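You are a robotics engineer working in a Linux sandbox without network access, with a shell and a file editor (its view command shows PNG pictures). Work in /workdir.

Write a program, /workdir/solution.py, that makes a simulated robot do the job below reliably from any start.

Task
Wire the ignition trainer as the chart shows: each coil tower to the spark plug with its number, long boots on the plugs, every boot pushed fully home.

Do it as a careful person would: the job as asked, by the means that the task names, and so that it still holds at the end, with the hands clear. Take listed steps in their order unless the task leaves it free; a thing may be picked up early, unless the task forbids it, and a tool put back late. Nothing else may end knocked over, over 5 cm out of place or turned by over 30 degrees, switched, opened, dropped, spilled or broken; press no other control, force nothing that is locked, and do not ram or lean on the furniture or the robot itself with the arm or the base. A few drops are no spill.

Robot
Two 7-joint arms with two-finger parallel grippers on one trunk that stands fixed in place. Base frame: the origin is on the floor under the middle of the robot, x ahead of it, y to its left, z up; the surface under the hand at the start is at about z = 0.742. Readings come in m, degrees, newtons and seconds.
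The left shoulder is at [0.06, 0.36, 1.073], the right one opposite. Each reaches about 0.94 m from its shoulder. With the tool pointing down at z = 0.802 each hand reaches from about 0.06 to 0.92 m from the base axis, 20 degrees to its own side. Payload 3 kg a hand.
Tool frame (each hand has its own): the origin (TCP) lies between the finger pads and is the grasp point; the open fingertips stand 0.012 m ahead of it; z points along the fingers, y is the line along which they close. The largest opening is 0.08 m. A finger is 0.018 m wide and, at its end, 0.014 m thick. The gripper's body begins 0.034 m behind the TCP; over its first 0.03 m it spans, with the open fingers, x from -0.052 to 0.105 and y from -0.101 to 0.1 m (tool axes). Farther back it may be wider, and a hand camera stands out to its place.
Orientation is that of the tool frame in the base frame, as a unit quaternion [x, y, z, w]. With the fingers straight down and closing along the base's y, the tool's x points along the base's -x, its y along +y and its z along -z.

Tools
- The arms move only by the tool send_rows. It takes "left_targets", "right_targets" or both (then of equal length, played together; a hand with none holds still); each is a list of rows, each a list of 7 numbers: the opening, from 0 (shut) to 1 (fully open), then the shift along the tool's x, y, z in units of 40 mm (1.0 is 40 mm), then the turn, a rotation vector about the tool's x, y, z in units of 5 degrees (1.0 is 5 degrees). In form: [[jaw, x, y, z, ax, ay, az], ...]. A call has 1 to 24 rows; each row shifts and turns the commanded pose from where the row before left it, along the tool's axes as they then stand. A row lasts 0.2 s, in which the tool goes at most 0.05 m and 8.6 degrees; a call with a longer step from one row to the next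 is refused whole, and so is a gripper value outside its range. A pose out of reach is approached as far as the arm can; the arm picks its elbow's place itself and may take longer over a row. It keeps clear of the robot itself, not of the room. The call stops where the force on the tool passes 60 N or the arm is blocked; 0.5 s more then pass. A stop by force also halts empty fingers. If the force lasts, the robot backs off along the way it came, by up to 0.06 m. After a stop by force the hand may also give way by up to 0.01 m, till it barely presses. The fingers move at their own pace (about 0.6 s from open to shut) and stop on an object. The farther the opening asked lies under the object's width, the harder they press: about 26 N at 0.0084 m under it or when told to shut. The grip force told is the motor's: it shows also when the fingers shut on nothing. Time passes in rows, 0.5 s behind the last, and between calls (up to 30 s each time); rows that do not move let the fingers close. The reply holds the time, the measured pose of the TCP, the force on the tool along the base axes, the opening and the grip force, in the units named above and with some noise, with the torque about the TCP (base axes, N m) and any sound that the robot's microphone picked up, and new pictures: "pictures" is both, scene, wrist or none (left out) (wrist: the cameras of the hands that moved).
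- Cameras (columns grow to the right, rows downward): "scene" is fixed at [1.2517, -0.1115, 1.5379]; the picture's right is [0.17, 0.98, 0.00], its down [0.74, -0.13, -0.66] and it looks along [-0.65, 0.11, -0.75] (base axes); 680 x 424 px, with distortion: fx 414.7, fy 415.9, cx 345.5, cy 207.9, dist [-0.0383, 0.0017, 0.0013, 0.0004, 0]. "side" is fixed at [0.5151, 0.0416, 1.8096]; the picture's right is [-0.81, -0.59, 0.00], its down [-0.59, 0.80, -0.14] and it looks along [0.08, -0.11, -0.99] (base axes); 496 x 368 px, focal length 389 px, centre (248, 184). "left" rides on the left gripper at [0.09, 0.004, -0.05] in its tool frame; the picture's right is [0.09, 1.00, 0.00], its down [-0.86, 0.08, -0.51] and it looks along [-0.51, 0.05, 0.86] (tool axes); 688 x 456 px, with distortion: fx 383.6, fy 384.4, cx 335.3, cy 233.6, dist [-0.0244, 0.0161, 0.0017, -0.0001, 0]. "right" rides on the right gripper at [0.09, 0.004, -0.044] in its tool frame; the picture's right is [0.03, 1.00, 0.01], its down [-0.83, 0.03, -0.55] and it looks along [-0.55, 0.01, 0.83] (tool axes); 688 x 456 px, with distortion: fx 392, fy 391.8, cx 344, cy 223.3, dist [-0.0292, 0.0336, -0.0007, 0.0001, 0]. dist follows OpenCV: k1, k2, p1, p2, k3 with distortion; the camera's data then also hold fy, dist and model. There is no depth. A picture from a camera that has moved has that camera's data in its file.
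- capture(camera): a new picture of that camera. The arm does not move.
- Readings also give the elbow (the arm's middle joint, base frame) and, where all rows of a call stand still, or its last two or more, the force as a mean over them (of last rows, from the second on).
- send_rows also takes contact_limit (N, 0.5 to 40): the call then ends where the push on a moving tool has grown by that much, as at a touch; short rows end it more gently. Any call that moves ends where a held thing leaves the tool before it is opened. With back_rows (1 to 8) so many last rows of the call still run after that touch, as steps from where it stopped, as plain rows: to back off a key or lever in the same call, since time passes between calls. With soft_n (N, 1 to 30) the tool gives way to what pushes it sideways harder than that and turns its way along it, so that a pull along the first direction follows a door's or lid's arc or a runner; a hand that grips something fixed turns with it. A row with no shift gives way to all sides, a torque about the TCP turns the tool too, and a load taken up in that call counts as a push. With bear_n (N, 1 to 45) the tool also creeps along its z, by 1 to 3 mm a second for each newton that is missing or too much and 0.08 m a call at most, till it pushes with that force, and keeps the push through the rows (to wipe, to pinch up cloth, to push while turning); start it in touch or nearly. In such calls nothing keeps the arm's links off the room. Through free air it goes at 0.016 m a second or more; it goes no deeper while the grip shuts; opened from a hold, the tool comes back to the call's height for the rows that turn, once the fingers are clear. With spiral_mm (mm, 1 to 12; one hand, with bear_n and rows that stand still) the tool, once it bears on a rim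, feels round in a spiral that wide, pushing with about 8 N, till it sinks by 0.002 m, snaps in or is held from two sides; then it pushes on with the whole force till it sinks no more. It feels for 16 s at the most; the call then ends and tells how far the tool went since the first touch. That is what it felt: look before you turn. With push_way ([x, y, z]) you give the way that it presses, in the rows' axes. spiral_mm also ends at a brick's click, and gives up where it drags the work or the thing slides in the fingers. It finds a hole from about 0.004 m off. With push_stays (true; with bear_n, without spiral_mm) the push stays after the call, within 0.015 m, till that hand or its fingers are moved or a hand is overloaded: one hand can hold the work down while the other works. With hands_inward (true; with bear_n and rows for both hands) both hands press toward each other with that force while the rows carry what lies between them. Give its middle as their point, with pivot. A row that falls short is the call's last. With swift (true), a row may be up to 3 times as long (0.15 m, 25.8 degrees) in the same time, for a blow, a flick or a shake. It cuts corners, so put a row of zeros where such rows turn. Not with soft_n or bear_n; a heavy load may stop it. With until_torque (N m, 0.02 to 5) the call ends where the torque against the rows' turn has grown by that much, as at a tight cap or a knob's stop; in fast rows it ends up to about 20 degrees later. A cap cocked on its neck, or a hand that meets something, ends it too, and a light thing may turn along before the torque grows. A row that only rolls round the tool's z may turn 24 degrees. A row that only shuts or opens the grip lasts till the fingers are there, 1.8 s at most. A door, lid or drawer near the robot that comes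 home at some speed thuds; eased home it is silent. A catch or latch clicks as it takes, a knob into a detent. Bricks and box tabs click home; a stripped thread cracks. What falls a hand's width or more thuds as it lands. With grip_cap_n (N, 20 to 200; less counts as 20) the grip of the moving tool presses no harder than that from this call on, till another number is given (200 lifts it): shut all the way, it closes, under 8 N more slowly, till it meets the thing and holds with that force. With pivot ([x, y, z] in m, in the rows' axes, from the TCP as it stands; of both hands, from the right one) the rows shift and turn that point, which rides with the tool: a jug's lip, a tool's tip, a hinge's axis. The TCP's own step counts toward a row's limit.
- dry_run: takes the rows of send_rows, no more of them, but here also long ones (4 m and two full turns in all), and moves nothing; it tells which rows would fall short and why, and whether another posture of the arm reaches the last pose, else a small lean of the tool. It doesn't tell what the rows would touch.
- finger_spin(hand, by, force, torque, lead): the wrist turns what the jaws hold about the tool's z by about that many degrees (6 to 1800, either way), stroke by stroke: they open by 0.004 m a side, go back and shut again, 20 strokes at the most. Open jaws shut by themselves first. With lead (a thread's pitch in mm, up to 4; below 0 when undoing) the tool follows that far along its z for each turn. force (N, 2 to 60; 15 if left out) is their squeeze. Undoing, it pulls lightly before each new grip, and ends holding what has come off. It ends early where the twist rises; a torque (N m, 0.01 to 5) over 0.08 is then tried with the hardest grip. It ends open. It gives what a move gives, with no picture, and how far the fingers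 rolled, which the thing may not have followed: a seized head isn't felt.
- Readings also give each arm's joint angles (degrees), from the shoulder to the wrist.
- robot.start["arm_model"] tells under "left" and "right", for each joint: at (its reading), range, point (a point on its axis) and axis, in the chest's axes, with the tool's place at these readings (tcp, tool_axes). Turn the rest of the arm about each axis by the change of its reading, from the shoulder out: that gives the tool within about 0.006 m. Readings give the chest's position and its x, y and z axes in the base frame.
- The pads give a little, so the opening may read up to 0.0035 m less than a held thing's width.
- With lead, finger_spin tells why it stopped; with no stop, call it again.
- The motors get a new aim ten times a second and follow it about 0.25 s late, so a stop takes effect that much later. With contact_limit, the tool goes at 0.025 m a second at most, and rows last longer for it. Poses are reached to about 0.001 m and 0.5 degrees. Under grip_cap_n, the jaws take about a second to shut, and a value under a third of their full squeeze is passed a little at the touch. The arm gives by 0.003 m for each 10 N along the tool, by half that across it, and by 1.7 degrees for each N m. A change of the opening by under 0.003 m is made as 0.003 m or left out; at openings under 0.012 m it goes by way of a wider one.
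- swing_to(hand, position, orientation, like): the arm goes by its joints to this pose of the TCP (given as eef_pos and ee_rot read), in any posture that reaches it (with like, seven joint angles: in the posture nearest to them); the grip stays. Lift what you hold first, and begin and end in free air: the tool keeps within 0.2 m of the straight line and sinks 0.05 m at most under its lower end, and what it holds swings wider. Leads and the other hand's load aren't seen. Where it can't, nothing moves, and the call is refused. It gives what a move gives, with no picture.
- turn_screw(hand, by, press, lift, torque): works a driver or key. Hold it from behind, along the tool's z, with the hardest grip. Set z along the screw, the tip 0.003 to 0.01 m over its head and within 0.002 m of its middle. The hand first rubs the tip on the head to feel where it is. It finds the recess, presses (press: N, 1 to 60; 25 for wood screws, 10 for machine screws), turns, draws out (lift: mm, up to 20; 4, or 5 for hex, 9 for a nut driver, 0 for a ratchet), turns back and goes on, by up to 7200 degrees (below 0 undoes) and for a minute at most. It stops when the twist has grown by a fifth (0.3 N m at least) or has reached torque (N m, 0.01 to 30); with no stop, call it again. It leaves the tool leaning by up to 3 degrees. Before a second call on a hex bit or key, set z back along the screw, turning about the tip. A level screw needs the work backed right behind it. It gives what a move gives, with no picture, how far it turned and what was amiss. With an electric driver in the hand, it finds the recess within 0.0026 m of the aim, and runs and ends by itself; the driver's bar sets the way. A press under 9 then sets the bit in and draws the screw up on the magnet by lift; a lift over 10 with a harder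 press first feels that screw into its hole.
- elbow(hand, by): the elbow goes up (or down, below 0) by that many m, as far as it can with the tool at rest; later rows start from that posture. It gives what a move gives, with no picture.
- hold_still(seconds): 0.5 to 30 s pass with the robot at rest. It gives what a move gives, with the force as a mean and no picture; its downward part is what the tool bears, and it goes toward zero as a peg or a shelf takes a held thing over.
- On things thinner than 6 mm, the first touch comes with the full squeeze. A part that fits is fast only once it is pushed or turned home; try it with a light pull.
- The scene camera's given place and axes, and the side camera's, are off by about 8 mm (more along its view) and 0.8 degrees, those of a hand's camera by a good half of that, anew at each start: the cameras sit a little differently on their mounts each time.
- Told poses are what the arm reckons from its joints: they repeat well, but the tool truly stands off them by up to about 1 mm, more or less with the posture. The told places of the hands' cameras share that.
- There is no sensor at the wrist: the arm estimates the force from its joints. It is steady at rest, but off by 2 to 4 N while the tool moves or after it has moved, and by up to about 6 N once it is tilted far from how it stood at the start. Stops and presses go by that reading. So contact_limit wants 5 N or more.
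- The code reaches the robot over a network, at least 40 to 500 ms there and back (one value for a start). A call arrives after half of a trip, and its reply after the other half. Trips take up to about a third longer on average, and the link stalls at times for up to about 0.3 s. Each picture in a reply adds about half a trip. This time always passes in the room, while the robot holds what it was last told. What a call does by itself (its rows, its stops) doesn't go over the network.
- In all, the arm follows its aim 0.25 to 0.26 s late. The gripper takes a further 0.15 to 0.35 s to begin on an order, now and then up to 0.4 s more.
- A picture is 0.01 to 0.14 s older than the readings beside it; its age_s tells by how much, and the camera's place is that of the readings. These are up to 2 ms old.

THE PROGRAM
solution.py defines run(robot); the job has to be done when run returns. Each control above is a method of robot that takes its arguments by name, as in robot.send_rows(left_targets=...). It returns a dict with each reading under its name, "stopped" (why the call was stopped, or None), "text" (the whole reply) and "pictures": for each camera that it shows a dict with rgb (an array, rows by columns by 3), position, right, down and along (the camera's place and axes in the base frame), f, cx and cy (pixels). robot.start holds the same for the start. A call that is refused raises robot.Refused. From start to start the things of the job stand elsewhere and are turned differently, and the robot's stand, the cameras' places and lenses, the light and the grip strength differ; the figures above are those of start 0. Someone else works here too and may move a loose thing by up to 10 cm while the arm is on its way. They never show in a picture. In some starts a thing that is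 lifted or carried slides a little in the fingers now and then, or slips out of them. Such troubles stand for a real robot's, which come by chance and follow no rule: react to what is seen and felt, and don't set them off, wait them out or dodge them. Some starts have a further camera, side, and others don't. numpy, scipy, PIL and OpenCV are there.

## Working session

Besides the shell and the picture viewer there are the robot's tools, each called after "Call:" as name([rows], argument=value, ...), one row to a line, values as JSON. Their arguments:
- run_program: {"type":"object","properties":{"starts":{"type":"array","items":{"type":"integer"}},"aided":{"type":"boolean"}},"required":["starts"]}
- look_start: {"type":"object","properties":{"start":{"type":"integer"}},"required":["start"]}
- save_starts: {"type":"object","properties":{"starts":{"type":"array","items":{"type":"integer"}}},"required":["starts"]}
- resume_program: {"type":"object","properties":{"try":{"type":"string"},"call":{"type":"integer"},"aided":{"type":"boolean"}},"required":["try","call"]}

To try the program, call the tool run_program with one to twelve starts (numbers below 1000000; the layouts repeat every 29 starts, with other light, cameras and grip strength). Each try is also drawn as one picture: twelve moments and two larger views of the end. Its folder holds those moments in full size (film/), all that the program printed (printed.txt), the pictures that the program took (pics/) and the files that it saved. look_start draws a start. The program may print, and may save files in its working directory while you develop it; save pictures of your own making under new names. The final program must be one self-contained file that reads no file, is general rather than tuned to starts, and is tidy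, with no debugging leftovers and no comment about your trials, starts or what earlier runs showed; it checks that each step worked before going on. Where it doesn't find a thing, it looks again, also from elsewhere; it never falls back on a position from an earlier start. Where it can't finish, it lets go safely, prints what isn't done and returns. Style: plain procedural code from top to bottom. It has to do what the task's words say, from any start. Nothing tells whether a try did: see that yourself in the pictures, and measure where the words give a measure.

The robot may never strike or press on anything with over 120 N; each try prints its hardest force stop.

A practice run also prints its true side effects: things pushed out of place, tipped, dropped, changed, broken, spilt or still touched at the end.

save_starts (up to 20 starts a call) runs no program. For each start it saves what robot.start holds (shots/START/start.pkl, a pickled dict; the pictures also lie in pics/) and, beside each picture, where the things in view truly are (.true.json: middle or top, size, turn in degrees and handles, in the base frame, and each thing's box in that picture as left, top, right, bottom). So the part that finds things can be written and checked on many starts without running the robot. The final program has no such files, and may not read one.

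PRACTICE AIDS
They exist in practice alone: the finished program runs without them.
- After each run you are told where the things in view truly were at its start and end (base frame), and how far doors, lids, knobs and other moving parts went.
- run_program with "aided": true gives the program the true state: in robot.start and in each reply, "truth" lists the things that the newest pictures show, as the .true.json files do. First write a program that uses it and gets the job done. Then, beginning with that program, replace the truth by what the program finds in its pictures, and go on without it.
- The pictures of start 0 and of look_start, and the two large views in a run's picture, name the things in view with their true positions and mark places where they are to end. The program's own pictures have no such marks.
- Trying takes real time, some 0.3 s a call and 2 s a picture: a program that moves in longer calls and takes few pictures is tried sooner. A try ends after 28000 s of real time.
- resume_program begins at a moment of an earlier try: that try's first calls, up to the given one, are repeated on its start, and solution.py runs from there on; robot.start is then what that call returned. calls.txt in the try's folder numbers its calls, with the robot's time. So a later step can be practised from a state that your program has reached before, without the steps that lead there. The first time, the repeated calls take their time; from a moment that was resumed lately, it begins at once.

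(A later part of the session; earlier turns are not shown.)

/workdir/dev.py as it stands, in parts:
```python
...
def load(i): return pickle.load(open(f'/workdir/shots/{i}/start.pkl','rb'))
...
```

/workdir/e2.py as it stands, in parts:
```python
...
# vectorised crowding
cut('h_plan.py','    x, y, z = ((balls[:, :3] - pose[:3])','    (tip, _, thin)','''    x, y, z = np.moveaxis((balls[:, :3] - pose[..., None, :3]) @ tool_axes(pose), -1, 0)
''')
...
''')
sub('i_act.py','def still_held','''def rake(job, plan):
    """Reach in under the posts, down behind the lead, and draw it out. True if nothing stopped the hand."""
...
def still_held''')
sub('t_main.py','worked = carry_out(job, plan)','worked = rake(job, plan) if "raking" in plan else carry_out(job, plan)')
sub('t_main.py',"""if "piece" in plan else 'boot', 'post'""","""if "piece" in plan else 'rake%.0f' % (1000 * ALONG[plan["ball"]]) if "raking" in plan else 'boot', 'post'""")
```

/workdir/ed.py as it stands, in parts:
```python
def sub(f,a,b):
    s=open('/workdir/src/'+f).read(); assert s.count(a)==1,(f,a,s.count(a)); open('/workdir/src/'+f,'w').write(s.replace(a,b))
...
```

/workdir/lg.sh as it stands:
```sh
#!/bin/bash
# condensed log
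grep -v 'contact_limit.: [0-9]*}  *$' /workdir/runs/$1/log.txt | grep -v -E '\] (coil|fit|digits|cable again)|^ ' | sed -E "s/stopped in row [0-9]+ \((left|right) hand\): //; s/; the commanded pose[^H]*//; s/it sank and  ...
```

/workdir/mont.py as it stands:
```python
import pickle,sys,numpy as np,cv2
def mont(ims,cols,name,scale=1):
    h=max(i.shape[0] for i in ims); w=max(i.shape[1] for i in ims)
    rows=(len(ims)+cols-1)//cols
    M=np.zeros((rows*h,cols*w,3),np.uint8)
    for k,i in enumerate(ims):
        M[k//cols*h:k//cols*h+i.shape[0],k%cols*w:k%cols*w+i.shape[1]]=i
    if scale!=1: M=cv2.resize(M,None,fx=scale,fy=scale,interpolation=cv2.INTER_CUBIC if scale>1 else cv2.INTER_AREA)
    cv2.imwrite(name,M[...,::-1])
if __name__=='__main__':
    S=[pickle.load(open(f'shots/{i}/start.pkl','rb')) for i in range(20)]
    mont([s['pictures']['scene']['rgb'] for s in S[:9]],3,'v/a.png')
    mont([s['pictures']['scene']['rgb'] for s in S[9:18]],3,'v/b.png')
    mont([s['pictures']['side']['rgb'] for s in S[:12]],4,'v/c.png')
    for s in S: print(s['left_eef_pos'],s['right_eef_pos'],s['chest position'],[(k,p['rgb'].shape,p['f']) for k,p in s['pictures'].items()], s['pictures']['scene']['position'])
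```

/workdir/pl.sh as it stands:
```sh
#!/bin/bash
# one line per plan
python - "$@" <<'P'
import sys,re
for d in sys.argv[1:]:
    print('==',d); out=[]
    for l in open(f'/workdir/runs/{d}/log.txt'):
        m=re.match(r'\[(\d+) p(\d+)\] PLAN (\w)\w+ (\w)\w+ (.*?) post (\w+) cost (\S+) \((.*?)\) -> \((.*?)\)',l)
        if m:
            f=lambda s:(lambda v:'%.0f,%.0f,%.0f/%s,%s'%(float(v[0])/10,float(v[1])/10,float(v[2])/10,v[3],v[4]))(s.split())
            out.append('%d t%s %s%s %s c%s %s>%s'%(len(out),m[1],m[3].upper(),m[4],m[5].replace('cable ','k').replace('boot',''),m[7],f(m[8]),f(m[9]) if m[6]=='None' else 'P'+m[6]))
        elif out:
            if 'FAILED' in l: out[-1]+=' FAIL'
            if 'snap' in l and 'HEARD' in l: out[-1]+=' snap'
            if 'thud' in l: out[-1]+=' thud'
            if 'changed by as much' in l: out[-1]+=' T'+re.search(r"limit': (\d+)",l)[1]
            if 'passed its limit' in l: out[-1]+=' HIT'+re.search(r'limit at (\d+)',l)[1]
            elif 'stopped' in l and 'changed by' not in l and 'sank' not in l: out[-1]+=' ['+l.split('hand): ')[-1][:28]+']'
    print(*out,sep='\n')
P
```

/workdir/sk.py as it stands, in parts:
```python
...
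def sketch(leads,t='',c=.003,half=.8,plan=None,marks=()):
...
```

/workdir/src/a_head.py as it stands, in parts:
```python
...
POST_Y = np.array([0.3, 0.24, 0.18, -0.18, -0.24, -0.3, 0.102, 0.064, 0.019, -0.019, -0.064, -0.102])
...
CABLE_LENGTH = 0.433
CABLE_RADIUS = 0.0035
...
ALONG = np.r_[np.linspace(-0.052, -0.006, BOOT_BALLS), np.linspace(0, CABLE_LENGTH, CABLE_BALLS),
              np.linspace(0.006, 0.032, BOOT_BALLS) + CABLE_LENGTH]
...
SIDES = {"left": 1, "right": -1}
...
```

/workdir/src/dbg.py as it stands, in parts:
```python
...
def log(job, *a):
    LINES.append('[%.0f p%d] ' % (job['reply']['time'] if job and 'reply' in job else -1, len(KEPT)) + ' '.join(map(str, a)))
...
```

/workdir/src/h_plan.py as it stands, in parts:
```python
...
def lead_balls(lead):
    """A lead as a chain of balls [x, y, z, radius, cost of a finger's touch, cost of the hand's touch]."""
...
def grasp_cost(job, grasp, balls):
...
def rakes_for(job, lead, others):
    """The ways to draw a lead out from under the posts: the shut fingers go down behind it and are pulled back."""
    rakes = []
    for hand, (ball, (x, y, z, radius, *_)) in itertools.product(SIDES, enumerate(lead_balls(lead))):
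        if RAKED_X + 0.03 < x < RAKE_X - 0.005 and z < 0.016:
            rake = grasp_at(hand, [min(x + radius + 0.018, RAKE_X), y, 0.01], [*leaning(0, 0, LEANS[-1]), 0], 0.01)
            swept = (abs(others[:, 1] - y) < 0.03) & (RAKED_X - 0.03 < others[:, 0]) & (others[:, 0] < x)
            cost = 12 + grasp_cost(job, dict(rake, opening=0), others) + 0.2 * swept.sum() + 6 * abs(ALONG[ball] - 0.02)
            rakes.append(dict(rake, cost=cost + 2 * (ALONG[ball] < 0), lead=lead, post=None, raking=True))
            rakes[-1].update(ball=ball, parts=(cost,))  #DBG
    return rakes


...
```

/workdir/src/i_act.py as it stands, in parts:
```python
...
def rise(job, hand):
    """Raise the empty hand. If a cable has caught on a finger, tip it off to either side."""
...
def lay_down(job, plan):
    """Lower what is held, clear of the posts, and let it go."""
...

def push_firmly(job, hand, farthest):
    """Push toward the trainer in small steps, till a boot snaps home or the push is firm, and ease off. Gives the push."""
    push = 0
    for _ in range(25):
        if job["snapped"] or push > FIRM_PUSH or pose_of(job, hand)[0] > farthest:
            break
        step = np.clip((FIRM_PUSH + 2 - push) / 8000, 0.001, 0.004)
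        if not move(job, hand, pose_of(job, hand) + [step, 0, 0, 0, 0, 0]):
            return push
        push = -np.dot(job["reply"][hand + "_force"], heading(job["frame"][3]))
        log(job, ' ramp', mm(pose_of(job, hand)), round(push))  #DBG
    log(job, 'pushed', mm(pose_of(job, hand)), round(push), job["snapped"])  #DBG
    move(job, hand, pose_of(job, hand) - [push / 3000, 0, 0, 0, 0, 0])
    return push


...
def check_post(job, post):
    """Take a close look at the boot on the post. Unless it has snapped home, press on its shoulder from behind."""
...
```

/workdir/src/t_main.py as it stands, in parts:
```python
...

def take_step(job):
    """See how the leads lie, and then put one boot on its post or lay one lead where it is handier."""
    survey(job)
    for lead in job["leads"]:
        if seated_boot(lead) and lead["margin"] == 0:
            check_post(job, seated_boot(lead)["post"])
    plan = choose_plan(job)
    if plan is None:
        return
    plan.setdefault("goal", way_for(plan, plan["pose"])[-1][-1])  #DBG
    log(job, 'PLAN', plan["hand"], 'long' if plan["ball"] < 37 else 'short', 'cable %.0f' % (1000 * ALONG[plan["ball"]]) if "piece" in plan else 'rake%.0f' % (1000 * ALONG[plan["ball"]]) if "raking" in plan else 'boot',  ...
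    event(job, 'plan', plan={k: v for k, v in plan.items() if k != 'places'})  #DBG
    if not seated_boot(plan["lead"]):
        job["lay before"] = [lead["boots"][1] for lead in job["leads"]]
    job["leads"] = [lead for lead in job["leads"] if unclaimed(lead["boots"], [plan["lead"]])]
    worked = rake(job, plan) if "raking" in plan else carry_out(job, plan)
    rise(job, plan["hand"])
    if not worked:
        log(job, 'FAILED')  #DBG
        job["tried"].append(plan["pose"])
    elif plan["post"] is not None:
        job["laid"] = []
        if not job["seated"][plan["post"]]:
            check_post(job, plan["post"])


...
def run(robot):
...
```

Call:
run_program(starts=[13,15,18])

```text
start 13: the program ran to its end; ended at 320 s after 128 calls; force stops 0; side effects: none; picture: runs/022_start13/film.png
truly, at the start (base frame, m): ignition lead middle [0.542, 0.362, 0.737]; long boot middle [0.474, 0.247, 0.741], turned -130.0 degrees; short boot middle [0.583, 0.229, 0.742], turned 154.0 degrees; ignition lead middle [0.602, -0.122, 0.737]; long boot middle [0.544, -0.012, 0.741], turned -135.0 degrees; short boot middle [0.587, 0.011, 0.742], turned 163.0 degrees; ignition lead middle [0.589, -0.393, 0.737]; long boot middle [0.543, -0.277, 0.741], turned -141.0 degrees; short boot middle [0.589, -0.259, 0.742], turned 157.0 degrees; ignition lead middle [0.663, 0.343, 0.737]; long boot middle [0.646, 0.222, 0.741], turned -147.0 degrees; short boot middle [0.7, 0.211, 0.742], turned 137.0 degrees; ignition lead middle [0.671, 0.114, 0.737]; long boot middle [0.645, 0.004, 0.741], turned -26.0 degrees; short boot middle [0.736, -0.003, 0.742], turned 127.0 degrees; ignition lead middle [0.802, -0.204, 0.737]
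truly, at the end (base frame, m): ignition lead middle [0.542, 0.362, 0.737]; long boot middle [0.474, 0.247, 0.741], turned -130.0 degrees; short boot middle [0.583, 0.229, 0.742], turned 154.0 degrees; ignition lead middle [0.602, -0.122, 0.737]; long boot middle [0.544, -0.012, 0.741], turned -102.0 degrees; short boot middle [0.587, 0.011, 0.742], turned -166.0 degrees; ignition lead middle [0.586, -0.404, 0.737]; long boot middle [0.544, -0.28, 0.741], turned -111.0 degrees; short boot middle [0.621, -0.276, 0.743], turned 169.0 degrees; ignition lead middle [0.663, 0.343, 0.737]; long boot middle [0.646, 0.222, 0.741], turned -147.0 degrees; short boot middle [0.7, 0.211, 0.742], turned 137.0 degrees; ignition lead middle [0.671, 0.114, 0.737]; long boot middle [0.645, 0.004, 0.741], turned -26.0 degrees; short boot middle [0.736, -0.003, 0.742], turned 127.0 degrees; ignition lead middle [0.697, -0.215, 0.764]
Not done: no boot has snapped home on plug 1, plug 3, plug 5, plug 2, plug 4, tower 1, tower 4, tower 5, tower 2, tower 3
time 320 plans 4 failed 3 pics 44

start 15: the program ran to its end; ended at 336 s after 113 calls; force stops 0; side effects: none; picture: runs/022_start15/film.png
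truly, at the start (base frame, m): ignition lead middle [0.401, 0.312, 0.745]; long boot middle [0.428, 0.191, 0.749], turned -155.0 degrees; short boot middle [0.476, 0.202, 0.75], turned -170.0 degrees; ignition lead middle [0.509, -0.09, 0.745]; long boot middle [0.478, 0.027, 0.749], turned -136.0 degrees; short boot middle [0.524, 0.045, 0.75], turned 110.0 degrees; ignition lead middle [0.43, -0.415, 0.747]; long boot middle [0.452, -0.293, 0.749], turned -21.0 degrees; short boot middle [0.493, -0.298, 0.752], turned -82.0 degrees; ignition lead middle [0.662, 0.376, 0.745]; long boot middle [0.629, 0.257, 0.749], turned -137.0 degrees; short boot middle [0.676, 0.244, 0.75], turned 145.0 degrees; ignition lead middle [0.707, -0.094, 0.745]; long boot middle [0.673, -0.208, 0.749], turned -130.0 degrees; short boot middle [0.717, -0.23, 0.75], turned 92.0 degrees; ignition lead middle [0.512, -0.293, 0.745]
truly, at the end (base frame, m): ignition lead middle [0.401, 0.312, 0.745]; long boot middle [0.428, 0.191, 0.749], turned -155.0 degrees; short boot middle [0.476, 0.202, 0.75], turned -170.0 degrees; ignition lead middle [0.508, -0.09, 0.745]; long boot middle [0.478, 0.027, 0.749], turned -144.0 degrees; short boot middle [0.524, 0.045, 0.75], turned 137.0 degrees; ignition lead middle [0.43, -0.415, 0.747]; long boot middle [0.452, -0.293, 0.749], turned -21.0 degrees; short boot middle [0.493, -0.299, 0.752], turned -82.0 degrees; ignition lead middle [0.592, 0.474, 0.745]; long boot middle [0.462, 0.439, 0.749], turned 31.0 degrees; short boot middle [0.545, 0.338, 0.75], turned 130.0 degrees; ignition lead middle [0.556, 0.487, 0.751]; long boot middle [0.497, 0.359, 0.751], turned -104.0 degrees; short boot middle [0.669, 0.385, 0.751], turned -65.0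 degrees; ignition lead middle [0.508, -0.292, 0.745]
Not done: no boot has snapped home on plug 1, plug 3, plug 5, plug 2, plug 4, plug 6, tower 1, tower 4, tower 5, tower 2, tower 3, tower 6
time 336 plans 4 failed 2 pics 41

start 18: the program ran to its end; ended at 350 s after 135 calls; force stops 0; side effects: none; picture: runs/022_start18/film.png
truly, at the start (base frame, m): ignition lead middle [0.394, 0.254, 0.746]; long boot middle [0.355, 0.136, 0.75], turned -139.0 degrees; short boot middle [0.402, 0.12, 0.751], turned 143.0 degrees; ignition lead middle [0.452, -0.197, 0.746]; long boot middle [0.397, -0.085, 0.75], turned -136.0 degrees; short boot middle [0.441, -0.063, 0.751], turned 162.0 degrees; ignition lead middle [0.437, -0.473, 0.746]; long boot middle [0.422, -0.349, 0.75], turned -156.0 degrees; short boot middle [0.471, -0.344, 0.751], turned 142.0 degrees; ignition lead middle [0.475, 0.297, 0.746]; long boot middle [0.46, 0.174, 0.75], turned -128.0 degrees; short boot middle [0.509, 0.168, 0.751], turned 154.0 degrees; ignition lead middle [0.624, -0.068, 0.746]; long boot middle [0.612, -0.19, 0.75], turned -132.0 degrees; short boot middle [0.661, -0.197, 0.751], turned 109.0 degrees; ignition lead middle [0.532, -0.31, 0.746]
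truly, at the end (base frame, m): ignition lead middle [0.394, 0.254, 0.746]; long boot middle [0.355, 0.136, 0.75], turned 53.0 degrees; short boot middle [0.402, 0.12, 0.751], turned 109.0 degrees; ignition lead middle [0.452, -0.197, 0.746]; long boot middle [0.397, -0.085, 0.75], turned -136.0 degrees; short boot middle [0.441, -0.063, 0.751], turned 174.0 degrees; ignition lead middle [0.437, -0.473, 0.746]; long boot middle [0.422, -0.349, 0.75], turned -156.0 degrees; short boot middle [0.471, -0.344, 0.751], turned 142.0 degrees; ignition lead middle [0.496, 0.037, 0.776]; long boot middle [0.587, 0.13, 0.793], turned -82.0 degrees; short boot middle [0.62, -0.026, 0.793], turned 86.0 degrees; ignition lead middle [0.413, 0.45, 0.746]; long boot middle [0.543, 0.436, 0.75], turned 114.0 degrees; short boot middle [0.524, 0.536, 0.751], turned -108.0 degrees; ignition lead middle [0.532, -0.31, 0.746]
Not done: no boot has snapped home on plug 1, plug 3, plug 2, plug 4, plug 6, tower 1, tower 4, tower 2, tower 3, tower 6
time 350 plans 4 failed 1 pics 45
```

```bash
cd /workdir && ./pl.sh 022_start{13,15,18}; ./lg.sh 022_start13 | cut -c1-220 | head -20; cat > story.py <<'E'
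"""story.py run[:first[:last]] ... : top-view sketch of each survey with the plan"""
from off import *
from sk import sketch
ims=[]
for a in sys.argv[1:]:
    d,*r=a.split(':'); K,E=pickle.load(open(f'runs/{d}/kept.pkl','rb'))
    S=[(e,E[i+1]['plan'] if i+1<len(E) and E[i+1]['kind']=='plan' else None) for i,e in enumerate(E) if e['kind']=='survey']
    for n,(e,p) in list(enumerate(S))[slice(*map(int,r+['0','99'][len(r):]))]:
        ims.append(sketch(e['leads'],'%s:%d t%.0f p%d %s'%(d[9:],n,e['time'],e['ids'][0],p['post'] if p else ''),.0036,.7,plan=p))
mont(ims,4,'v/a.png')
E
python story.py 022_start{13,15,18}
```

```text
== 022_start13
0 t72 Rl rake0 c-17.2 -2,-13,2/180,-33>-12,-13,2/180,-33 T10 FAIL
1 t117 Rl rake99 c-16.8 -2,-22,2/180,-33>-12,-22,2/180,-33
2 t167 Rl  c-17.1 -13,-10,1/113,1>P5 snap
3 t263 Rs  c-69.0 -11,-44,2/317,15>P11 snap
== 022_start15
0 t90 Rl rake43 c-17.5 -2,-11,2/180,-33>-12,-11,2/180,-33
1 t145 Ll k128 c-14.1 -6,44,1/269,0>-10,56,6/565,0
2 t222 Ll  c-8.8 -15,-20,2/247,14>P0 T8 FAIL
3 t276 Ll k57 c-7.5 -12,-10,1/258,0>-19,48,6/620,0
== 022_start18
0 t75 Ll rake121 c-17.3 -2,1,2/180,-33>-12,1,2/180,-33
1 t124 Ll k99 c-17.8 -12,-2,1/315,0>-14,51,6/702,0
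2 t195 Ll  c-14.7 -13,24,1/266,-0>P2 snap
3 t288 Ls  c-69.2 -16,44,2/259,-24>P8 snap
[11 p2] swing right [-6.4, -29.7, -32.2, 138.9, -16.6, 68.1, -29.2]
[13 p2] swung right [-43.6, -25.5, 0.6, 140.1, 0.1, 65.4, -43.2]
[26 p6] swing left [-7.1, -30.0, -31.8, 139.2, -16.3, 68.2, -29.2]
[28 p6] swung left [-43.7, -25.5, 0.6, 140.1, 0.2, 65.3, -43.4]
[56 p16] survey 6 -11,27:0.9 -6,24:0.8 g27 m27 | -23,-1:1.0 -19,1:0.9 g27 m27 | -27,31:1.0 -17,27:0.9 g26 m26 | -26,-28:1.0 -22,-25:0.9 g25 m25 | -13,5:0.9 -5,2:0.8 g25 m25 | -2,-13:0.8 1,-8:0.7 g22 m13
[72 p16] PLAN right long rake0 post None cost -17.2 (-20.5 -125.2 17.0 180 -33 0) -> (-125.0 -125.2 17.0 180 -33 0) [14.2]
[83 p16] right (-16.3 -125.5 23.6 180 -33 0) F [0. 2. 3.] gap 0.0 {contact_limit: 10} TOUCH 
[90 p17] snag? 6 6
[90 p17] FAILED
[104 p23] survey 6 =-11,27:0.9 -6,24:0.8 g27 m27 | =-23,-1:1.0 -19,1:0.9 g27 m27 | =-27,31:1.0 -17,27:0.9 g26 m26 | =-26,-28:1.0 -22,-25:0.9 g25 m25 | =-13,5:0.9 -5,2:0.8 g25 m25 | -3,-13:0.8 1,-8:0.7 g22 m18
[117 p23] PLAN right long rake99 post None cost -16.8 (-20.5 -216.2 17.0 180 -33 0) -> (-125.0 -216.2 17.0 180 -33 0) [14.2]
[139 p24] snag? 0 0
[154 p30] survey 6 =-11,27:0.9 -6,24:0.8 g27 m27 | =-23,-1:1.0 -19,1:1.0 g27 m27 | =-27,31:1.0 -17,27:0.9 g26 m26 | =-26,-28:1.0 -22,-25:1.0 g25 m25 | =-13,5:0.9 -5,2:0.8 g25 m25 | -12,-12:0.9 -3,-11:0.8 g24 m24
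[167 p30] PLAN right long boot post 5 cost -17.1 (-127.5 -97.4 14.1 113 1 0) -> (-54.5 -300.0 57.6 0 0 0) [ 0.3 -20.8]
[171 p31] boot again (-116.8 -123.2 8.7 113 1) (-116.9 -123.3 9.0 112 -0) 0.99 0.92
[176 p31] shut depth 4.8 (5.5) squeeze 1.2 42.1
[213 p31] right (-18.8 -300.7 56.8 0 -0 -0) F [-1. 1. -0.] gap 0.0158 {bear_n: 20, spiral_mm: 6} SANK 
[213 p31] off (-7.3 -0.7 -0.5 0 -0 -0)
[214 p31] ramp (-18.7 -300.7 56.9 0 -1 -0) 16
[214 p31] ramp (-15.7 -300.6 56.7 0 -1 -0) 17
```

View /workdir/v/a.png

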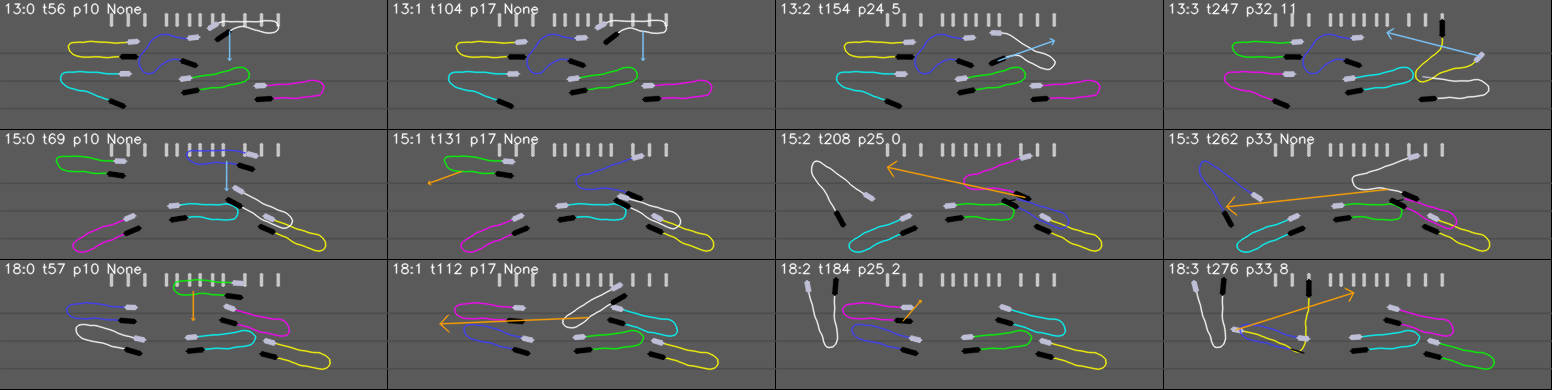

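```bash
cd /workdir && cat > e3.py <<'E'
from ed import *
sub('h_plan.py','''    rakes = []
    for hand, (ball, (x, y, z, radius, *_)) in itertools.product(SIDES, enumerate(lead_balls(lead))):''','''    own, rakes = lead_balls(lead), []
    for hand, (ball, (x, y, z, radius)) in itertools.product(SIDES, enumerate(own[:, :4])):''')
sub('h_plan.py','''            cost = 12 + grasp_cost(job, dict(rake, opening=0), others) + 0.2 * swept.sum() + 6 * abs(ALONG[ball] - 0.02)
            rakes.append(dict(rake, cost=cost + 2 * (ALONG[ball] < 0), lead''','''            cost = grasp_cost(job, dict(rake, opening=0), np.r_[others, own]) + 0.2 * swept.sum()
            cost += np.interp(ALONG[ball], [0, 0.04, CABLE_LENGTH], [14, 12, 14])
            rakes.append(dict(rake, cost=cost, lead''')
sub('t_main.py','''        take_step(job)
        if len(job["seated"]) == 12:
            for post in np.argsort(POST_Y):
                check_post(job, post)
''','''        try:
            take_step(job)
            if len(job["seated"]) == 12:
                for post in np.argsort(POST_Y):
                    check_post(job, post)
        except job["robot"].Refused:
            log(job, 'REFUSED', traceback.format_exc())  #DBG
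            empty_hands(job)
''')
sub('i_act.py','def push_firmly','''def empty_hands(job):
    """Set down whatever the hands hold, and raise them."""
    for hand in SIDES:
        if job["jaw"][hand] == 0:
            lay_down(job, {"hand": hand, "radius": CABLE_RADIUS, "depth": 0.03, "opening": 0.03})
        rise(job, hand)


def push_firmly''')
E
python e3.py && ./build.sh && python y7.py 021_start{13,15}:0 019_start0:4,8
```

```text
1340 ../solution.py
021_start13 0 0.0s 4.9s 0.0s l b3 l0 >None -11.8 [  0.3 -20.2   3.1] (-135.9 22.5 14.1 251 -0 0) (-22.1 471.7 15.7 700 -0 0) || l b3 l0 >2 -3.1 [  0.3 -20.2]
021_start15 0 0.0s 5.0s 0.0s l b20 lNone >None -14.1 [  1.5 -22.4   1.1] (-55.7 408.8 12.5 271 0 0) (-161.8 442.1 55.0 442 0 0) || l b3 l0 >2 11.5 [ 0.3 -1.3]
019_start0 4 0.0s 3.6s 0.0s r b72 l0 >11 -58.5 [ 11.5 -70. ] (-147.0 -522.4 29.5 285 6 0)  || r b50 lNone >None -58.2 [  4.2 -70.    2.3]
019_start0 8 0.0s 3.7s 0.0s r b54 lNone >None -50.9 [  2.3 -70.    3.9] (-212.9 -336.2 13.4 -34 0 0) (-133.3 -290.2 55.0 469 0 0) || l b3 l8 >2 15.5 [ 1.  -1.3]
```

Call:
run_program(starts=[29,31,32,34,36,38,39,40,41,43,44,45])

```text
start 29: the program ran to its end; ended at 1332 s after 536 calls; force stops 0; side effects: none; picture: runs/023_start29/film.png
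truly, at the start (base frame, m): ignition lead middle [0.623, 0.306, 0.747]; long boot middle [0.547, 0.208, 0.751], turned -159.0 degrees; short boot middle [0.585, 0.178, 0.752], turned 123.0 degrees; ignition lead middle [0.605, -0.13, 0.747]; long boot middle [0.514, -0.06, 0.751], turned -122.0 degrees; short boot middle [0.601, -0.001, 0.752], turned 116.0 degrees; ignition lead middle [0.495, -0.353, 0.747]; long boot middle [0.479, -0.226, 0.751], turned -151.0 degrees; short boot middle [0.564, -0.232, 0.752], turned 19.0 degrees; ignition lead middle [0.818, 0.285, 0.747]; long boot middle [0.715, 0.212, 0.751], turned -102.0 degrees; short boot middle [0.756, 0.176, 0.752], turned 98.0 degrees; ignition lead middle [0.731, 0.026, 0.747]; long boot middle [0.687, -0.09, 0.751], turned -10.0 degrees; short boot middle [0.732, -0.108, 0.752], turned 139.0 degrees; ignition lead middle [0.656, -0.354, 0.747]
truly, at the end (base frame, m): ignition lead middle [0.691, 0.068, 0.79]; long boot middle [0.806, 0.199, 0.794], turned 73.0 degrees; short boot middle [0.752, -0.099, 0.794], turned 75.0 degrees; ignition lead middle [0.664, -0.098, 0.778]; long boot middle [0.719, -0.21, 0.794], turned 65.0 degrees; short boot middle [0.761, -0.055, 0.795], turned 85.0 degrees; ignition lead middle [0.656, -0.101, 0.784]; long boot middle [0.708, -0.269, 0.794], turned -100.0 degrees; ignition lead middle [0.677, 0.082, 0.771]; long boot middle [0.794, 0.141, 0.794], turned 86.0 degrees; short boot middle [0.769, -0.018, 0.795], turned 31.0 degrees; ignition lead middle [0.702, 0.181, 0.787]; long boot middle [0.818, 0.258, 0.794], turned 54.0 degrees; short boot middle [0.786, 0.063, 0.795], turned 69.0 degrees; ignition lead middle [0.62, -0.21, 0.782]; long boot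 middle [0.695, -0.328, 0.794], turned 67.0 degrees
All six leads are fitted.
time 1332 plans 15 failed 1 pics 142

start 31: the program ran to its end; ended at 2128 s after 841 calls; force stops 0; side effects: none; picture: runs/023_start31/film.png
truly, at the start (base frame, m): ignition lead middle [0.634, 0.351, 0.744]; long boot middle [0.549, 0.252, 0.745], turned 151.0 degrees; short boot middle [0.609, 0.221, 0.748], turned -178.0 degrees; ignition lead middle [0.444, 0.015, 0.739]; long boot middle [0.524, 0.126, 0.745], turned -51.0 degrees; short boot middle [0.585, 0.022, 0.747], turned -74.0 degrees; ignition lead middle [0.474, -0.366, 0.741]; long boot middle [0.442, -0.246, 0.745], turned -148.0 degrees; short boot middle [0.49, -0.233, 0.746], turned 150.0 degrees; ignition lead middle [0.681, 0.308, 0.741]; long boot middle [0.698, 0.185, 0.745], turned -125.0 degrees; short boot middle [0.747, 0.192, 0.746], turned 165.0 degrees; ignition lead middle [0.734, -0.12, 0.741]; long boot middle [0.677, -0.23, 0.745], turned 103.0 degrees; short boot middle [0.72, -0.254, 0.746], turned 89.0 degrees; ignition lead middle [0.671, -0.228, 0.748]
truly, at the end (base frame, m): ignition lead middle [0.6, -0.219, 0.787]; long boot middle [0.682, -0.339, 0.789], turned -103.0 degrees; short boot middle [0.733, -0.148, 0.789], turned -106.0 degrees; ignition lead middle [0.679, 0.175, 0.767]; long boot middle [0.809, 0.247, 0.789], turned -99.0 degrees; short boot middle [0.776, 0.052, 0.789], turned 76.0 degrees; ignition lead middle [0.646, -0.113, 0.79]; long boot middle [0.695, -0.28, 0.789], turned -107.0 degrees; short boot middle [0.769, 0.014, 0.789], turned 81.0 degrees; ignition lead middle [0.668, 0.074, 0.765]; long boot middle [0.784, 0.129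, 0.788], turned 175.0 degrees; short boot middle [0.759, -0.029, 0.789], turned 38.0 degrees; ignition lead middle [0.681, 0.055, 0.788]; long boot middle [0.798, 0.187, 0.789], turned -93.0 degrees; short boot middle [0.741, -0.11, 0.789], turned 39.0 degrees; ignition lead middle [0.645, -0.107, 0.767]
All six leads are fitted.
time 2127 plans 26 failed 11 pics 289

start 32: the program ran to its end; ended at 1496 s after 529 calls; force stops 0; side effects: none; picture: runs/023_start32/film.png
truly, at the start (base frame, m): ignition lead middle [0.356, 0.193, 0.752]; long boot middle [0.375, 0.07, 0.756], turned -113.0 degrees; short boot middle [0.423, 0.078, 0.757], turned 169.0 degrees; ignition lead middle [0.521, -0.14, 0.752]; long boot middle [0.438, -0.048, 0.756], turned -121.0 degrees; short boot middle [0.474, -0.015, 0.757], turned 177.0 degrees; ignition lead middle [0.543, -0.471, 0.752]; long boot middle [0.488, -0.355, 0.756], turned -156.0 degrees; short boot middle [0.551, -0.339, 0.757], turned 170.0 degrees; ignition lead middle [0.541, 0.206, 0.752]; long boot middle [0.464, 0.101, 0.756], turned -167.0 degrees; short boot middle [0.573, 0.067, 0.757], turned 171.0 degrees; ignition lead middle [0.677, -0.016, 0.752]; long boot middle [0.652, -0.136, 0.756], turned -136.0 degrees; short boot middle [0.699, -0.149, 0.757], turned 103.0 degrees; ignition lead middle [0.688, -0.401, 0.752]
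truly, at the end (base frame, m): ignition lead middle [0.583, 0.034, 0.8]; long boot middle [0.628, 0.202, 0.799], turned -54.0 degrees; short boot middle [0.709, -0.09, 0.799], turned 102.0 degrees; ignition lead middle [0.608, -0.15, 0.776]; long boot middle [0.727, -0.205, 0.799], turned -45.0 degrees; short boot middle [0.698, -0.047, 0.8], turned 178.0 degrees; ignition lead middle [0.636, -0.247, 0.791]; long boot middle [0.755, -0.321, 0.799], turned 98.0 degrees; short boot middle [0.718, -0.128, 0.799], turned 106.0 degrees; ignition lead middle [0.563, 0.044, 0.776]; long boot middle [0.643, 0.144, 0.799], turned -174.0 degrees; short boot middle [0.689, -0.01, 0.799], turned 94.0 degrees; ignition lead middle [0.543, 0.143, 0.786]; long boot middle [0.615, 0.261, 0.799], turned -76.0 degrees; short boot middle [0.67, 0.071, 0.799], turned 103.0 degrees; ignition lead middle [0.622, -0.135, 0.795]
All six leads are fitted.
time 1496 plans 15 failed 1 pics 142

start 34: the program ran to its end; ended at 1868 s after 797 calls; force stops 0; side effects: none; picture: runs/023_start34/film.png
truly, at the start (base frame, m): ignition lead middle [0.562, 0.297, 0.752]; long boot middle [0.527, 0.178, 0.756], turned -138.0 degrees; short boot middle [0.574, 0.164, 0.757], turned 144.0 degrees; ignition lead middle [0.603, -0.069, 0.752]; long boot middle [0.547, 0.041, 0.756], turned -135.0 degrees; short boot middle [0.59, 0.065, 0.757], turned 119.0 degrees; ignition lead middle [0.52, -0.422, 0.752]; long boot middle [0.474, -0.307, 0.756], turned -141.0 degrees; short boot middle [0.52, -0.288, 0.757], turned 157.0 degrees; ignition lead middle [0.805, 0.243, 0.756]; long boot middle [0.724, 0.152, 0.756], turned 142.0 degrees; short boot middle [0.754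, 0.12, 0.763], turned 144.0 degrees; ignition lead middle [0.719, 0.035, 0.752]; long boot middle [0.657, -0.072, 0.756], turned -169.0 degrees; short boot middle [0.7, -0.096, 0.757], turned 127.0 degrees; ignition lead middle [0.64, -0.295, 0.752]
truly, at the end (base frame, m): ignition lead middle [0.68, 0.012, 0.805]; long boot middle [0.791, 0.158, 0.8], turned 85.0 degrees; short boot middle [0.767, -0.144, 0.8], turned 84.0 degrees; ignition lead middle [0.651, -0.168, 0.78]; long boot middle [0.746, -0.258, 0.799], turned -76.0 degrees; short boot middle [0.771, -0.1, 0.8], turned -100.0 degrees; ignition lead middle [0.671, -0.157, 0.797]; long boot middle [0.738, -0.317, 0.8], turned -94.0 degrees; short boot middle [0.781, -0.017, 0.8], turned 82.0 degrees; ignition lead middle [0.689, 0.133, 0.787]; long boot middle [0.797, 0.219, 0.8], turned -21.0 degrees; short boot middle [0.784, 0.021, 0.8], turned 75.0 degrees; ignition lead middle [0.674, 0.032, 0.776]; long boot middle [0.784, 0.099, 0.799], turned -120.0 degrees; short boot middle [0.776, -0.061, 0.799], turned 91.0 degrees; ignition lead middle [0.647, -0.269, 0.778]
All six leads are fitted.
time 1868 plans 23 failed 3 pics 251

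start 36: the program ran to its end; ended at 1354 s after 549 calls; force stops 0; side effects: none; picture: runs/023_start36/film.png
truly, at the start (base frame, m): ignition lead middle [0.425, 0.3, 0.737]; long boot middle [0.398, 0.178, 0.741], turned -134.0 degrees; short boot middle [0.446, 0.168, 0.742], turned 148.0 degrees; ignition lead middle [0.416, -0.083, 0.737]; long boot middle [0.436, 0.039, 0.741], turned -146.0 degrees; short boot middle [0.484, 0.031, 0.742], turned 115.0 degrees; ignition lead middle [0.484, -0.386, 0.737]; long boot middle [0.428, -0.274, 0.741], turned -136.0 degrees; short boot middle [0.472, -0.253, 0.742], turned 162.0 degrees; ignition lead middle [0.605, 0.207, 0.737]; long boot middle [0.623, 0.085, 0.741], turned 6.0 degrees; short boot middle [0.671, 0.091, 0.742], turned 170.0 degrees; ignition lead middle [0.605, 0.034, 0.737]; long boot middle [0.622, -0.086, 0.741], turned -122.0 degrees; short boot middle [0.671, -0.084, 0.742], turned 119.0 degrees; ignition lead middle [0.59, -0.411, 0.737]
truly, at the end (base frame, m): ignition lead middle [0.579, 0.183, 0.779]; long boot middle [0.672, 0.287, 0.784], turned -111.0 degrees; short boot middle [0.692, 0.09, 0.785], turned 84.0 degrees; ignition lead middle [0.609, -0.103, 0.778]; long boot middle [0.701, -0.251, 0.784], turned -90.0 degrees; short boot middle [0.694, 0.052, 0.784], turned 92.0 degrees; ignition lead middle [0.602, -0.216, 0.769]; long boot middle [0.704, -0.311, 0.784], turned -56.0 degrees; short boot middle [0.703, -0.113, 0.784], turned 99.0 degrees; ignition lead middle [0.59, 0.068, 0.775]; long boot middle [0.675, 0.227, 0.784], turned 72.0 degrees; short boot middle [0.701, -0.075, 0.784], turned 86.0 degrees; ignition lead middle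 [0.58, 0.085, 0.764]; long boot middle [0.679, 0.168, 0.784], turned 102.0 degrees; short boot middle [0.696, 0.008, 0.784], turned -90.0 degrees; ignition lead middle [0.591, -0.116, 0.761]
All six leads are fitted.
time 1354 plans 16 failed 0 pics 150

start 38: the program ran to its end; ended at 1271 s after 484 calls; force stops 0; side effects: none; picture: runs/023_start38/film.png
truly, at the start (base frame, m): ignition lead middle [0.49, 0.293, 0.738]; long boot middle [0.442, 0.171, 0.742], turned -120.0 degrees; short boot middle [0.53, 0.162, 0.743], turned 151.0 degrees; ignition lead middle [0.574, -0.028, 0.738]; long boot middle [0.49, 0.064, 0.742], turned -120.0 degrees; short boot middle [0.526, 0.097, 0.743], turned 178.0 degrees; ignition lead middle [0.547, -0.335, 0.738]; long boot middle [0.477, -0.233, 0.742], turned -128.0 degrees; short boot middle [0.518, -0.205, 0.743], turned 170.0 degrees; ignition lead middle [0.664, 0.389, 0.738]; long boot middle [0.572, 0.298, 0.742], turned -165.0 degrees; short boot middle [0.642, 0.258, 0.743], turned 125.0 degrees; ignition lead middle [0.613, 0.147, 0.738]; long boot middle [0.64, 0.024, 0.742], turned -88.0 degrees; short boot middle [0.692, 0.04, 0.743], turned 171.0 degrees; ignition lead middle [0.671, -0.359, 0.738]
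truly, at the end (base frame, m): ignition lead middle [0.604, 0.185, 0.775]; long boot middle [0.694, 0.291, 0.785], turned 166.0 degrees; short boot middle [0.719, 0.095, 0.785], turned 94.0 degrees; ignition lead middle [0.622, -0.115, 0.763]; long boot middle [0.732, -0.187, 0.785], turned -62.0 degrees; short boot middle [0.728, -0.027, 0.785], turned 78.0 degrees; ignition lead middle [0.64, -0.1, 0.784]; long boot middle [0.736, -0.246, 0.785], turned -65.0 degrees; short boot middle [0.722, 0.057, 0.785], turned 96.0 degrees; ignition lead middle [0.608, 0.084, 0.762]; long boot middle [0.705, 0.171, 0.785], turned -95.0 degrees; short boot middle [0.725, 0.013, 0.785], turned 94.0 degrees; ignition lead middle [0.625, 0.074, 0.778]; long boot middle [0.7, 0.231, 0.785], turned -94.0 degrees; short boot middle [0.731, -0.07, 0.785], turned 84.0 degrees; ignition lead middle [0.637, -0.213, 0.763]
All six leads are fitted.
time 1271 plans 14 failed 1 pics 139

start 39: the program ran to its end; ended at 1268 s after 505 calls; force stops 0; side effects: none; picture: runs/023_start39/film.png
truly, at the start (base frame, m): ignition lead middle [0.464, 0.208, 0.745]; long boot middle [0.358, 0.139, 0.749], turned 173.0 degrees; short boot middle [0.389, 0.101, 0.75], turned 75.0 degrees; ignition lead middle [0.369, -0.193, 0.745]; long boot middle [0.337, -0.054, 0.749], turned -174.0 degrees; short boot middle [0.446, -0.089, 0.75], turned 97.0 degrees; ignition lead middle [0.311, -0.423, 0.745]; long boot middle [0.32, -0.298, 0.749], turned -142.0 degrees; short boot middle [0.367, -0.304, 0.75], turned 153.0 degrees; ignition lead middle [0.591, 0.273, 0.746]; long boot middle [0.573, 0.141, 0.749], turned 20.0 degrees; short boot middle [0.64, 0.156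, 0.75], turned 65.0 degrees; ignition lead middle [0.499, 0.02, 0.745]; long boot middle [0.49, -0.104, 0.749], turned -130.0 degrees; short boot middle [0.539, -0.107, 0.75], turned 157.0 degrees; ignition lead middle [0.45, -0.351, 0.745]
truly, at the end (base frame, m): ignition lead middle [0.525, -0.013, 0.786]; long boot middle [0.619, 0.133, 0.792], turned -104.0 degrees; short boot middle [0.61, -0.17, 0.792], turned 82.0 degrees; ignition lead middle [0.505, -0.194, 0.771]; long boot middle [0.595, -0.285, 0.792], turned -48.0 degrees; short boot middle [0.613, -0.125, 0.792], turned 80.0 degrees; ignition lead middle [0.515, -0.187, 0.792]; long boot middle [0.592, -0.345, 0.792], turned 56.0 degrees; short boot middle [0.618, -0.043, 0.792], turned 87.0 degrees; ignition lead middle [0.524, 0.1, 0.786]; long boot middle [0.621, 0.193, 0.792], turned 94.0 degrees; short boot middle [0.62, -0.004, 0.792], turned 87.0 degrees; ignition lead middle [0.509, 0.0, 0.77]; long boot middle [0.615, 0.073, 0.792], turned -103.0 degrees; short boot middle [0.615, -0.087, 0.792], turned 84.0 degrees; ignition lead middle [0.498, -0.301, 0.77]
All six leads are fitted.
time 1268 plans 15 failed 0 pics 146

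start 40: the program ran to its end; ended at 1238 s after 485 calls; force stops 0; side effects: none; picture: runs/023_start40/film.png
truly, at the start (base frame, m): ignition lead middle [0.53, 0.306, 0.743]; long boot middle [0.482, 0.193, 0.747], turned -160.0 degrees; short boot middle [0.538, 0.17, 0.748], turned 136.0 degrees; ignition lead middle [0.542, -0.052, 0.743]; long boot middle [0.481, 0.056, 0.747], turned -140.0 degrees; short boot middle [0.544, 0.084, 0.748], turned 130.0 degrees; ignition lead middle [0.414, -0.305, 0.743]; long boot middle [0.412, -0.18, 0.747], turned -161.0 degrees; short boot middle [0.461, -0.18, 0.748], turned 136.0 degrees; ignition lead middle [0.636, 0.27, 0.743]; long boot middle [0.59, 0.143, 0.747], turned -80.0 degrees; short boot middle [0.702, 0.148, 0.748], turned 173.0 degrees; ignition lead middle [0.68, -0.006, 0.743]; long boot middle [0.606, -0.103, 0.747], turned -159.0 degrees; short boot middle [0.643, -0.136, 0.748], turned 74.0 degrees; ignition lead middle [0.574, -0.359, 0.743]
truly, at the end (base frame, m): ignition lead middle [0.593, 0.058, 0.768]; long boot middle [0.709, 0.115, 0.791], turned 149.0 degrees; short boot middle [0.686, -0.044, 0.791], turned 79.0 degrees; ignition lead middle [0.552, -0.141, 0.77]; long boot middle [0.638, -0.237, 0.791], turned -93.0 degrees; short boot middle [0.678, -0.082, 0.791], turned 77.0 degrees; ignition lead middle [0.572, -0.128, 0.788]; long boot middle [0.624, -0.295, 0.791], turned 80.0 degrees; short boot middle [0.695, 0.0, 0.791], turned 82.0 degrees; ignition lead middle [0.622, 0.154, 0.77]; long boot middle [0.734, 0.232, 0.791], turned -134.0 degrees; short boot middle [0.702, 0.038, 0.79], turned 84.0 degrees; ignition lead middle [0.599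, 0.043, 0.784]; long boot middle [0.72, 0.174, 0.791], turned -105.0 degrees; short boot middle [0.669, -0.125, 0.791], turned -173.0 degrees; ignition lead middle [0.539, -0.237, 0.768]
All six leads are fitted.
time 1238 plans 14 failed 1 pics 138

start 41: the program ran to its end; ended at 1252 s after 506 calls; force stops 0; side effects: none; picture: runs/023_start41/film.png
truly, at the start (base frame, m): ignition lead middle [0.43, 0.274, 0.748]; long boot middle [0.387, 0.158, 0.75], turned 177.0 degrees; short boot middle [0.426, 0.141, 0.752], turned -130.0 degrees; ignition lead middle [0.363, -0.126, 0.746]; long boot middle [0.384, -0.004, 0.75], turned -166.0 degrees; short boot middle [0.432, -0.012, 0.751], turned 123.0 degrees; ignition lead middle [0.397, -0.458, 0.746]; long boot middle [0.392, -0.333, 0.75], turned -165.0 degrees; short boot middle [0.441, -0.331, 0.751], turned 132.0 degrees; ignition lead middle [0.493, 0.248, 0.75]; long boot middle [0.61, 0.198, 0.75], turned 53.0 degrees; short boot middle [0.581, 0.148, 0.752], turned 29.0 degrees; ignition lead middle [0.545, -0.038, 0.746]; long boot middle [0.485, -0.146, 0.75], turned -150.0 degrees; short boot middle [0.528, -0.17, 0.751], turned 132.0 degrees; ignition lead middle [0.5, -0.474, 0.746]
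truly, at the end (base frame, m): ignition lead middle [0.568, 0.016, 0.792]; long boot middle [0.667, 0.159, 0.793], turned -83.0 degrees; short boot middle [0.646, -0.143, 0.793], turned 83.0 degrees; ignition lead middle [0.551, -0.157, 0.794]; long boot middle [0.621, -0.317, 0.793], turned 124.0 degrees; short boot middle [0.659, -0.016, 0.793], turned 86.0 degrees; ignition lead middle [0.527, -0.268, 0.78]; long boot middle [0.615, -0.377, 0.793], turned 26.0 degrees; short boot middle [0.643, -0.181, 0.793], turned 84.0 degrees; ignition lead middle [0.552, 0.131, 0.774]; long boot middle [0.672, 0.219, 0.793], turned 83.0 degrees; short boot middle [0.662, 0.022, 0.793], turned -94.0 degrees; ignition lead middle [0.552, 0.034, 0.775]; long boot middle [0.661, 0.1, 0.793], turned 154.0 degrees; short boot middle [0.654, -0.06, 0.793], turned 80.0 degrees; ignition lead middle [0.532, -0.168, 0.769]
All six leads are fitted.
time 1252 plans 15 failed 0 pics 146

start 43: the program ran to its end; ended at 1856 s after 730 calls; force stops 0; side effects: none; picture: runs/023_start43/film.png
truly, at the start (base frame, m): ignition lead middle [0.472, 0.243, 0.74]; long boot middle [0.4, 0.142, 0.742], turned 175.0 degrees; short boot middle [0.436, 0.114, 0.743], turned 115.0 degrees; ignition lead middle [0.358, -0.255, 0.738]; long boot middle [0.386, -0.134, 0.742], turned -173.0 degrees; short boot middle [0.434, -0.145, 0.743], turned 121.0 degrees; ignition lead middle [0.455, -0.479, 0.738]; long boot middle [0.356, -0.386, 0.742], turned -133.0 degrees; short boot middle [0.46, -0.339, 0.743], turned 159.0 degrees; ignition lead middle [0.522, 0.233, 0.74]; long boot middle [0.523, 0.112, 0.744], turned -35.0 degrees; short boot middle [0.555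, 0.104, 0.743], turned 5.0 degrees; ignition lead middle [0.478, -0.063, 0.738]; long boot middle [0.561, -0.154, 0.742], turned -118.0 degrees; short boot middle [0.585, -0.124, 0.743], turned 127.0 degrees; ignition lead middle [0.585, -0.341, 0.738]
truly, at the end (base frame, m): ignition lead middle [0.553, -0.046, 0.782]; long boot middle [0.652, 0.097, 0.785], turned -98.0 degrees; short boot middle [0.638, -0.205, 0.785], turned 89.0 degrees; ignition lead middle [0.539, -0.222, 0.776]; long boot middle [0.615, -0.379, 0.785], turned -91.0 degrees; short boot middle [0.647, -0.079, 0.785], turned -14.0 degrees; ignition lead middle [0.523, -0.23, 0.761]; long boot middle [0.62, -0.32, 0.785], turned -31.0 degrees; short boot middle [0.641, -0.161, 0.785], turned 77.0 degrees; ignition lead middle [0.537, -0.033, 0.767]; long boot middle [0.648, 0.038, 0.785], turned -95.0 degrees; short boot middle [0.644, -0.123, 0.786], turned -98.0 degrees; ignition lead middle [0.528, -0.341, 0.782]; long boot middle [0.61, -0.439, 0.785], turned -11.0 degrees; short boot middle [0.635, -0.243, 0.786], turned 86.0 degrees; ignition lead middle [0.552, 0.066, 0.781]
All six leads are fitted.
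time 1856 plans 23 failed 0 pics 220

start 44: the program ran to its end; ended at 1434 s after 531 calls; force stops 0; side effects: none; picture: runs/023_start44/film.png
truly, at the start (base frame, m): ignition lead middle [0.401, 0.312, 0.745]; long boot middle [0.428, 0.191, 0.749], turned -155.0 degrees; short boot middle [0.476, 0.202, 0.75], turned -170.0 degrees; ignition lead middle [0.509, -0.09, 0.745]; long boot middle [0.478, 0.027, 0.749], turned -136.0 degrees; short boot middle [0.524, 0.045, 0.75], turned 109.0 degrees; ignition lead middle [0.43, -0.415, 0.747]; long boot middle [0.452, -0.293, 0.749], turned -21.0 degrees; short boot middle [0.493, -0.298, 0.752], turned -82.0 degrees; ignition lead middle [0.662, 0.376, 0.745]; long boot middle [0.629, 0.257, 0.749], turned -137.0 degrees; short boot middle [0.676, 0.244, 0.75], turned 145.0 degrees; ignition lead middle [0.707, -0.094, 0.745]; long boot middle [0.673, -0.208, 0.749], turned -130.0 degrees; short boot middle [0.717, -0.23, 0.75], turned 92.0 degrees; ignition lead middle [0.512, -0.293, 0.745]
truly, at the end (base frame, m): ignition lead middle [0.609, 0.059, 0.794]; long boot middle [0.688, 0.214, 0.792], turned -81.0 degrees; short boot middle [0.708, -0.087, 0.792], turned 89.0 degrees; ignition lead middle [0.598, -0.131, 0.771]; long boot middle [0.704, -0.204, 0.792], turned 63.0 degrees; short boot middle [0.706, -0.044, 0.792], turned 94.0 degrees; ignition lead middle [0.614, -0.115, 0.79]; long boot middle [0.704, -0.263, 0.792], turned -92.0 degrees; short boot middle [0.703, 0.039, 0.792], turned 97.0 degrees; ignition lead middle [0.578, 0.067, 0.775]; long boot middle [0.69, 0.156, 0.792], turned 93.0 degrees; short boot middle [0.705, -0.005, 0.792], turned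 90.0 degrees; ignition lead middle [0.578, 0.179, 0.773]; long boot middle [0.685, 0.275, 0.792], turned -49.0 degrees; short boot middle [0.701, 0.078, 0.792], turned -90.0 degrees; ignition lead middle [0.609, -0.228, 0.77]
All six leads are fitted.
time 1434 plans 16 failed 1 pics 157

start 45: the program ran to its end; ended at 1635 s after 626 calls; force stops 0; side effects: none; picture: runs/023_start45/film.png
truly, at the start (base frame, m): ignition lead middle [0.52, 0.122, 0.744]; long boot middle [0.408, 0.18, 0.748], turned -149.0 degrees; short boot middle [0.397, 0.062, 0.75], turned -32.0 degrees; ignition lead middle [0.502, -0.098, 0.744]; long boot middle [0.426, 0.003, 0.748], turned -130.0 degrees; short boot middle [0.458, 0.006, 0.75], turned -93.0 degrees; ignition lead middle [0.471, -0.38, 0.744]; long boot middle [0.416, -0.262, 0.748], turned -142.0 degrees; short boot middle [0.515, -0.245, 0.75], turned 117.0 degrees; ignition lead middle [0.683, 0.351, 0.744]; long boot middle [0.605, 0.254, 0.748], turned -160.0 degrees; short boot middle [0.644, 0.224, 0.75], turned 122.0 degrees; ignition lead middle [0.633, 0.062, 0.744]; long boot middle [0.549, -0.029, 0.748], turned -176.0 degrees; short boot middle [0.577, -0.058, 0.75], turned 117.0 degrees; ignition lead middle [0.605, -0.314, 0.744]
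truly, at the end (base frame, m): ignition lead middle [0.583, 0.143, 0.771]; long boot middle [0.672, 0.239, 0.792], turned -148.0 degrees; short boot middle [0.685, 0.041, 0.792], turned -159.0 degrees; ignition lead middle [0.592, -0.144, 0.782]; long boot middle [0.682, -0.3, 0.792], turned -101.0 degrees; short boot middle [0.685, 0.003, 0.793], turned 176.0 degrees; ignition lead middle [0.585, -0.263, 0.778]; long boot middle [0.685, -0.36, 0.792], turned -36.0 degrees; short boot middle [0.69, -0.163, 0.792], turned 91.0 degrees; ignition lead middle [0.575, 0.037, 0.768]; long boot middle [0.675, 0.119, 0.792], turned 116.0 degrees; short boot middle [0.687, -0.042, 0.792], turned 90.0 degrees; ignition lead middle [0.565, -0.163, 0.768]; long boot middle [0.682, -0.24, 0.792], turned -162.0 degrees; short boot middle [0.687, -0.08, 0.792], turned 86.0 degrees; ignition lead middle [0.593, 0.023, 0.79]
All six leads are fitted.
time 1635 plans 16 failed 1 pics 202
```

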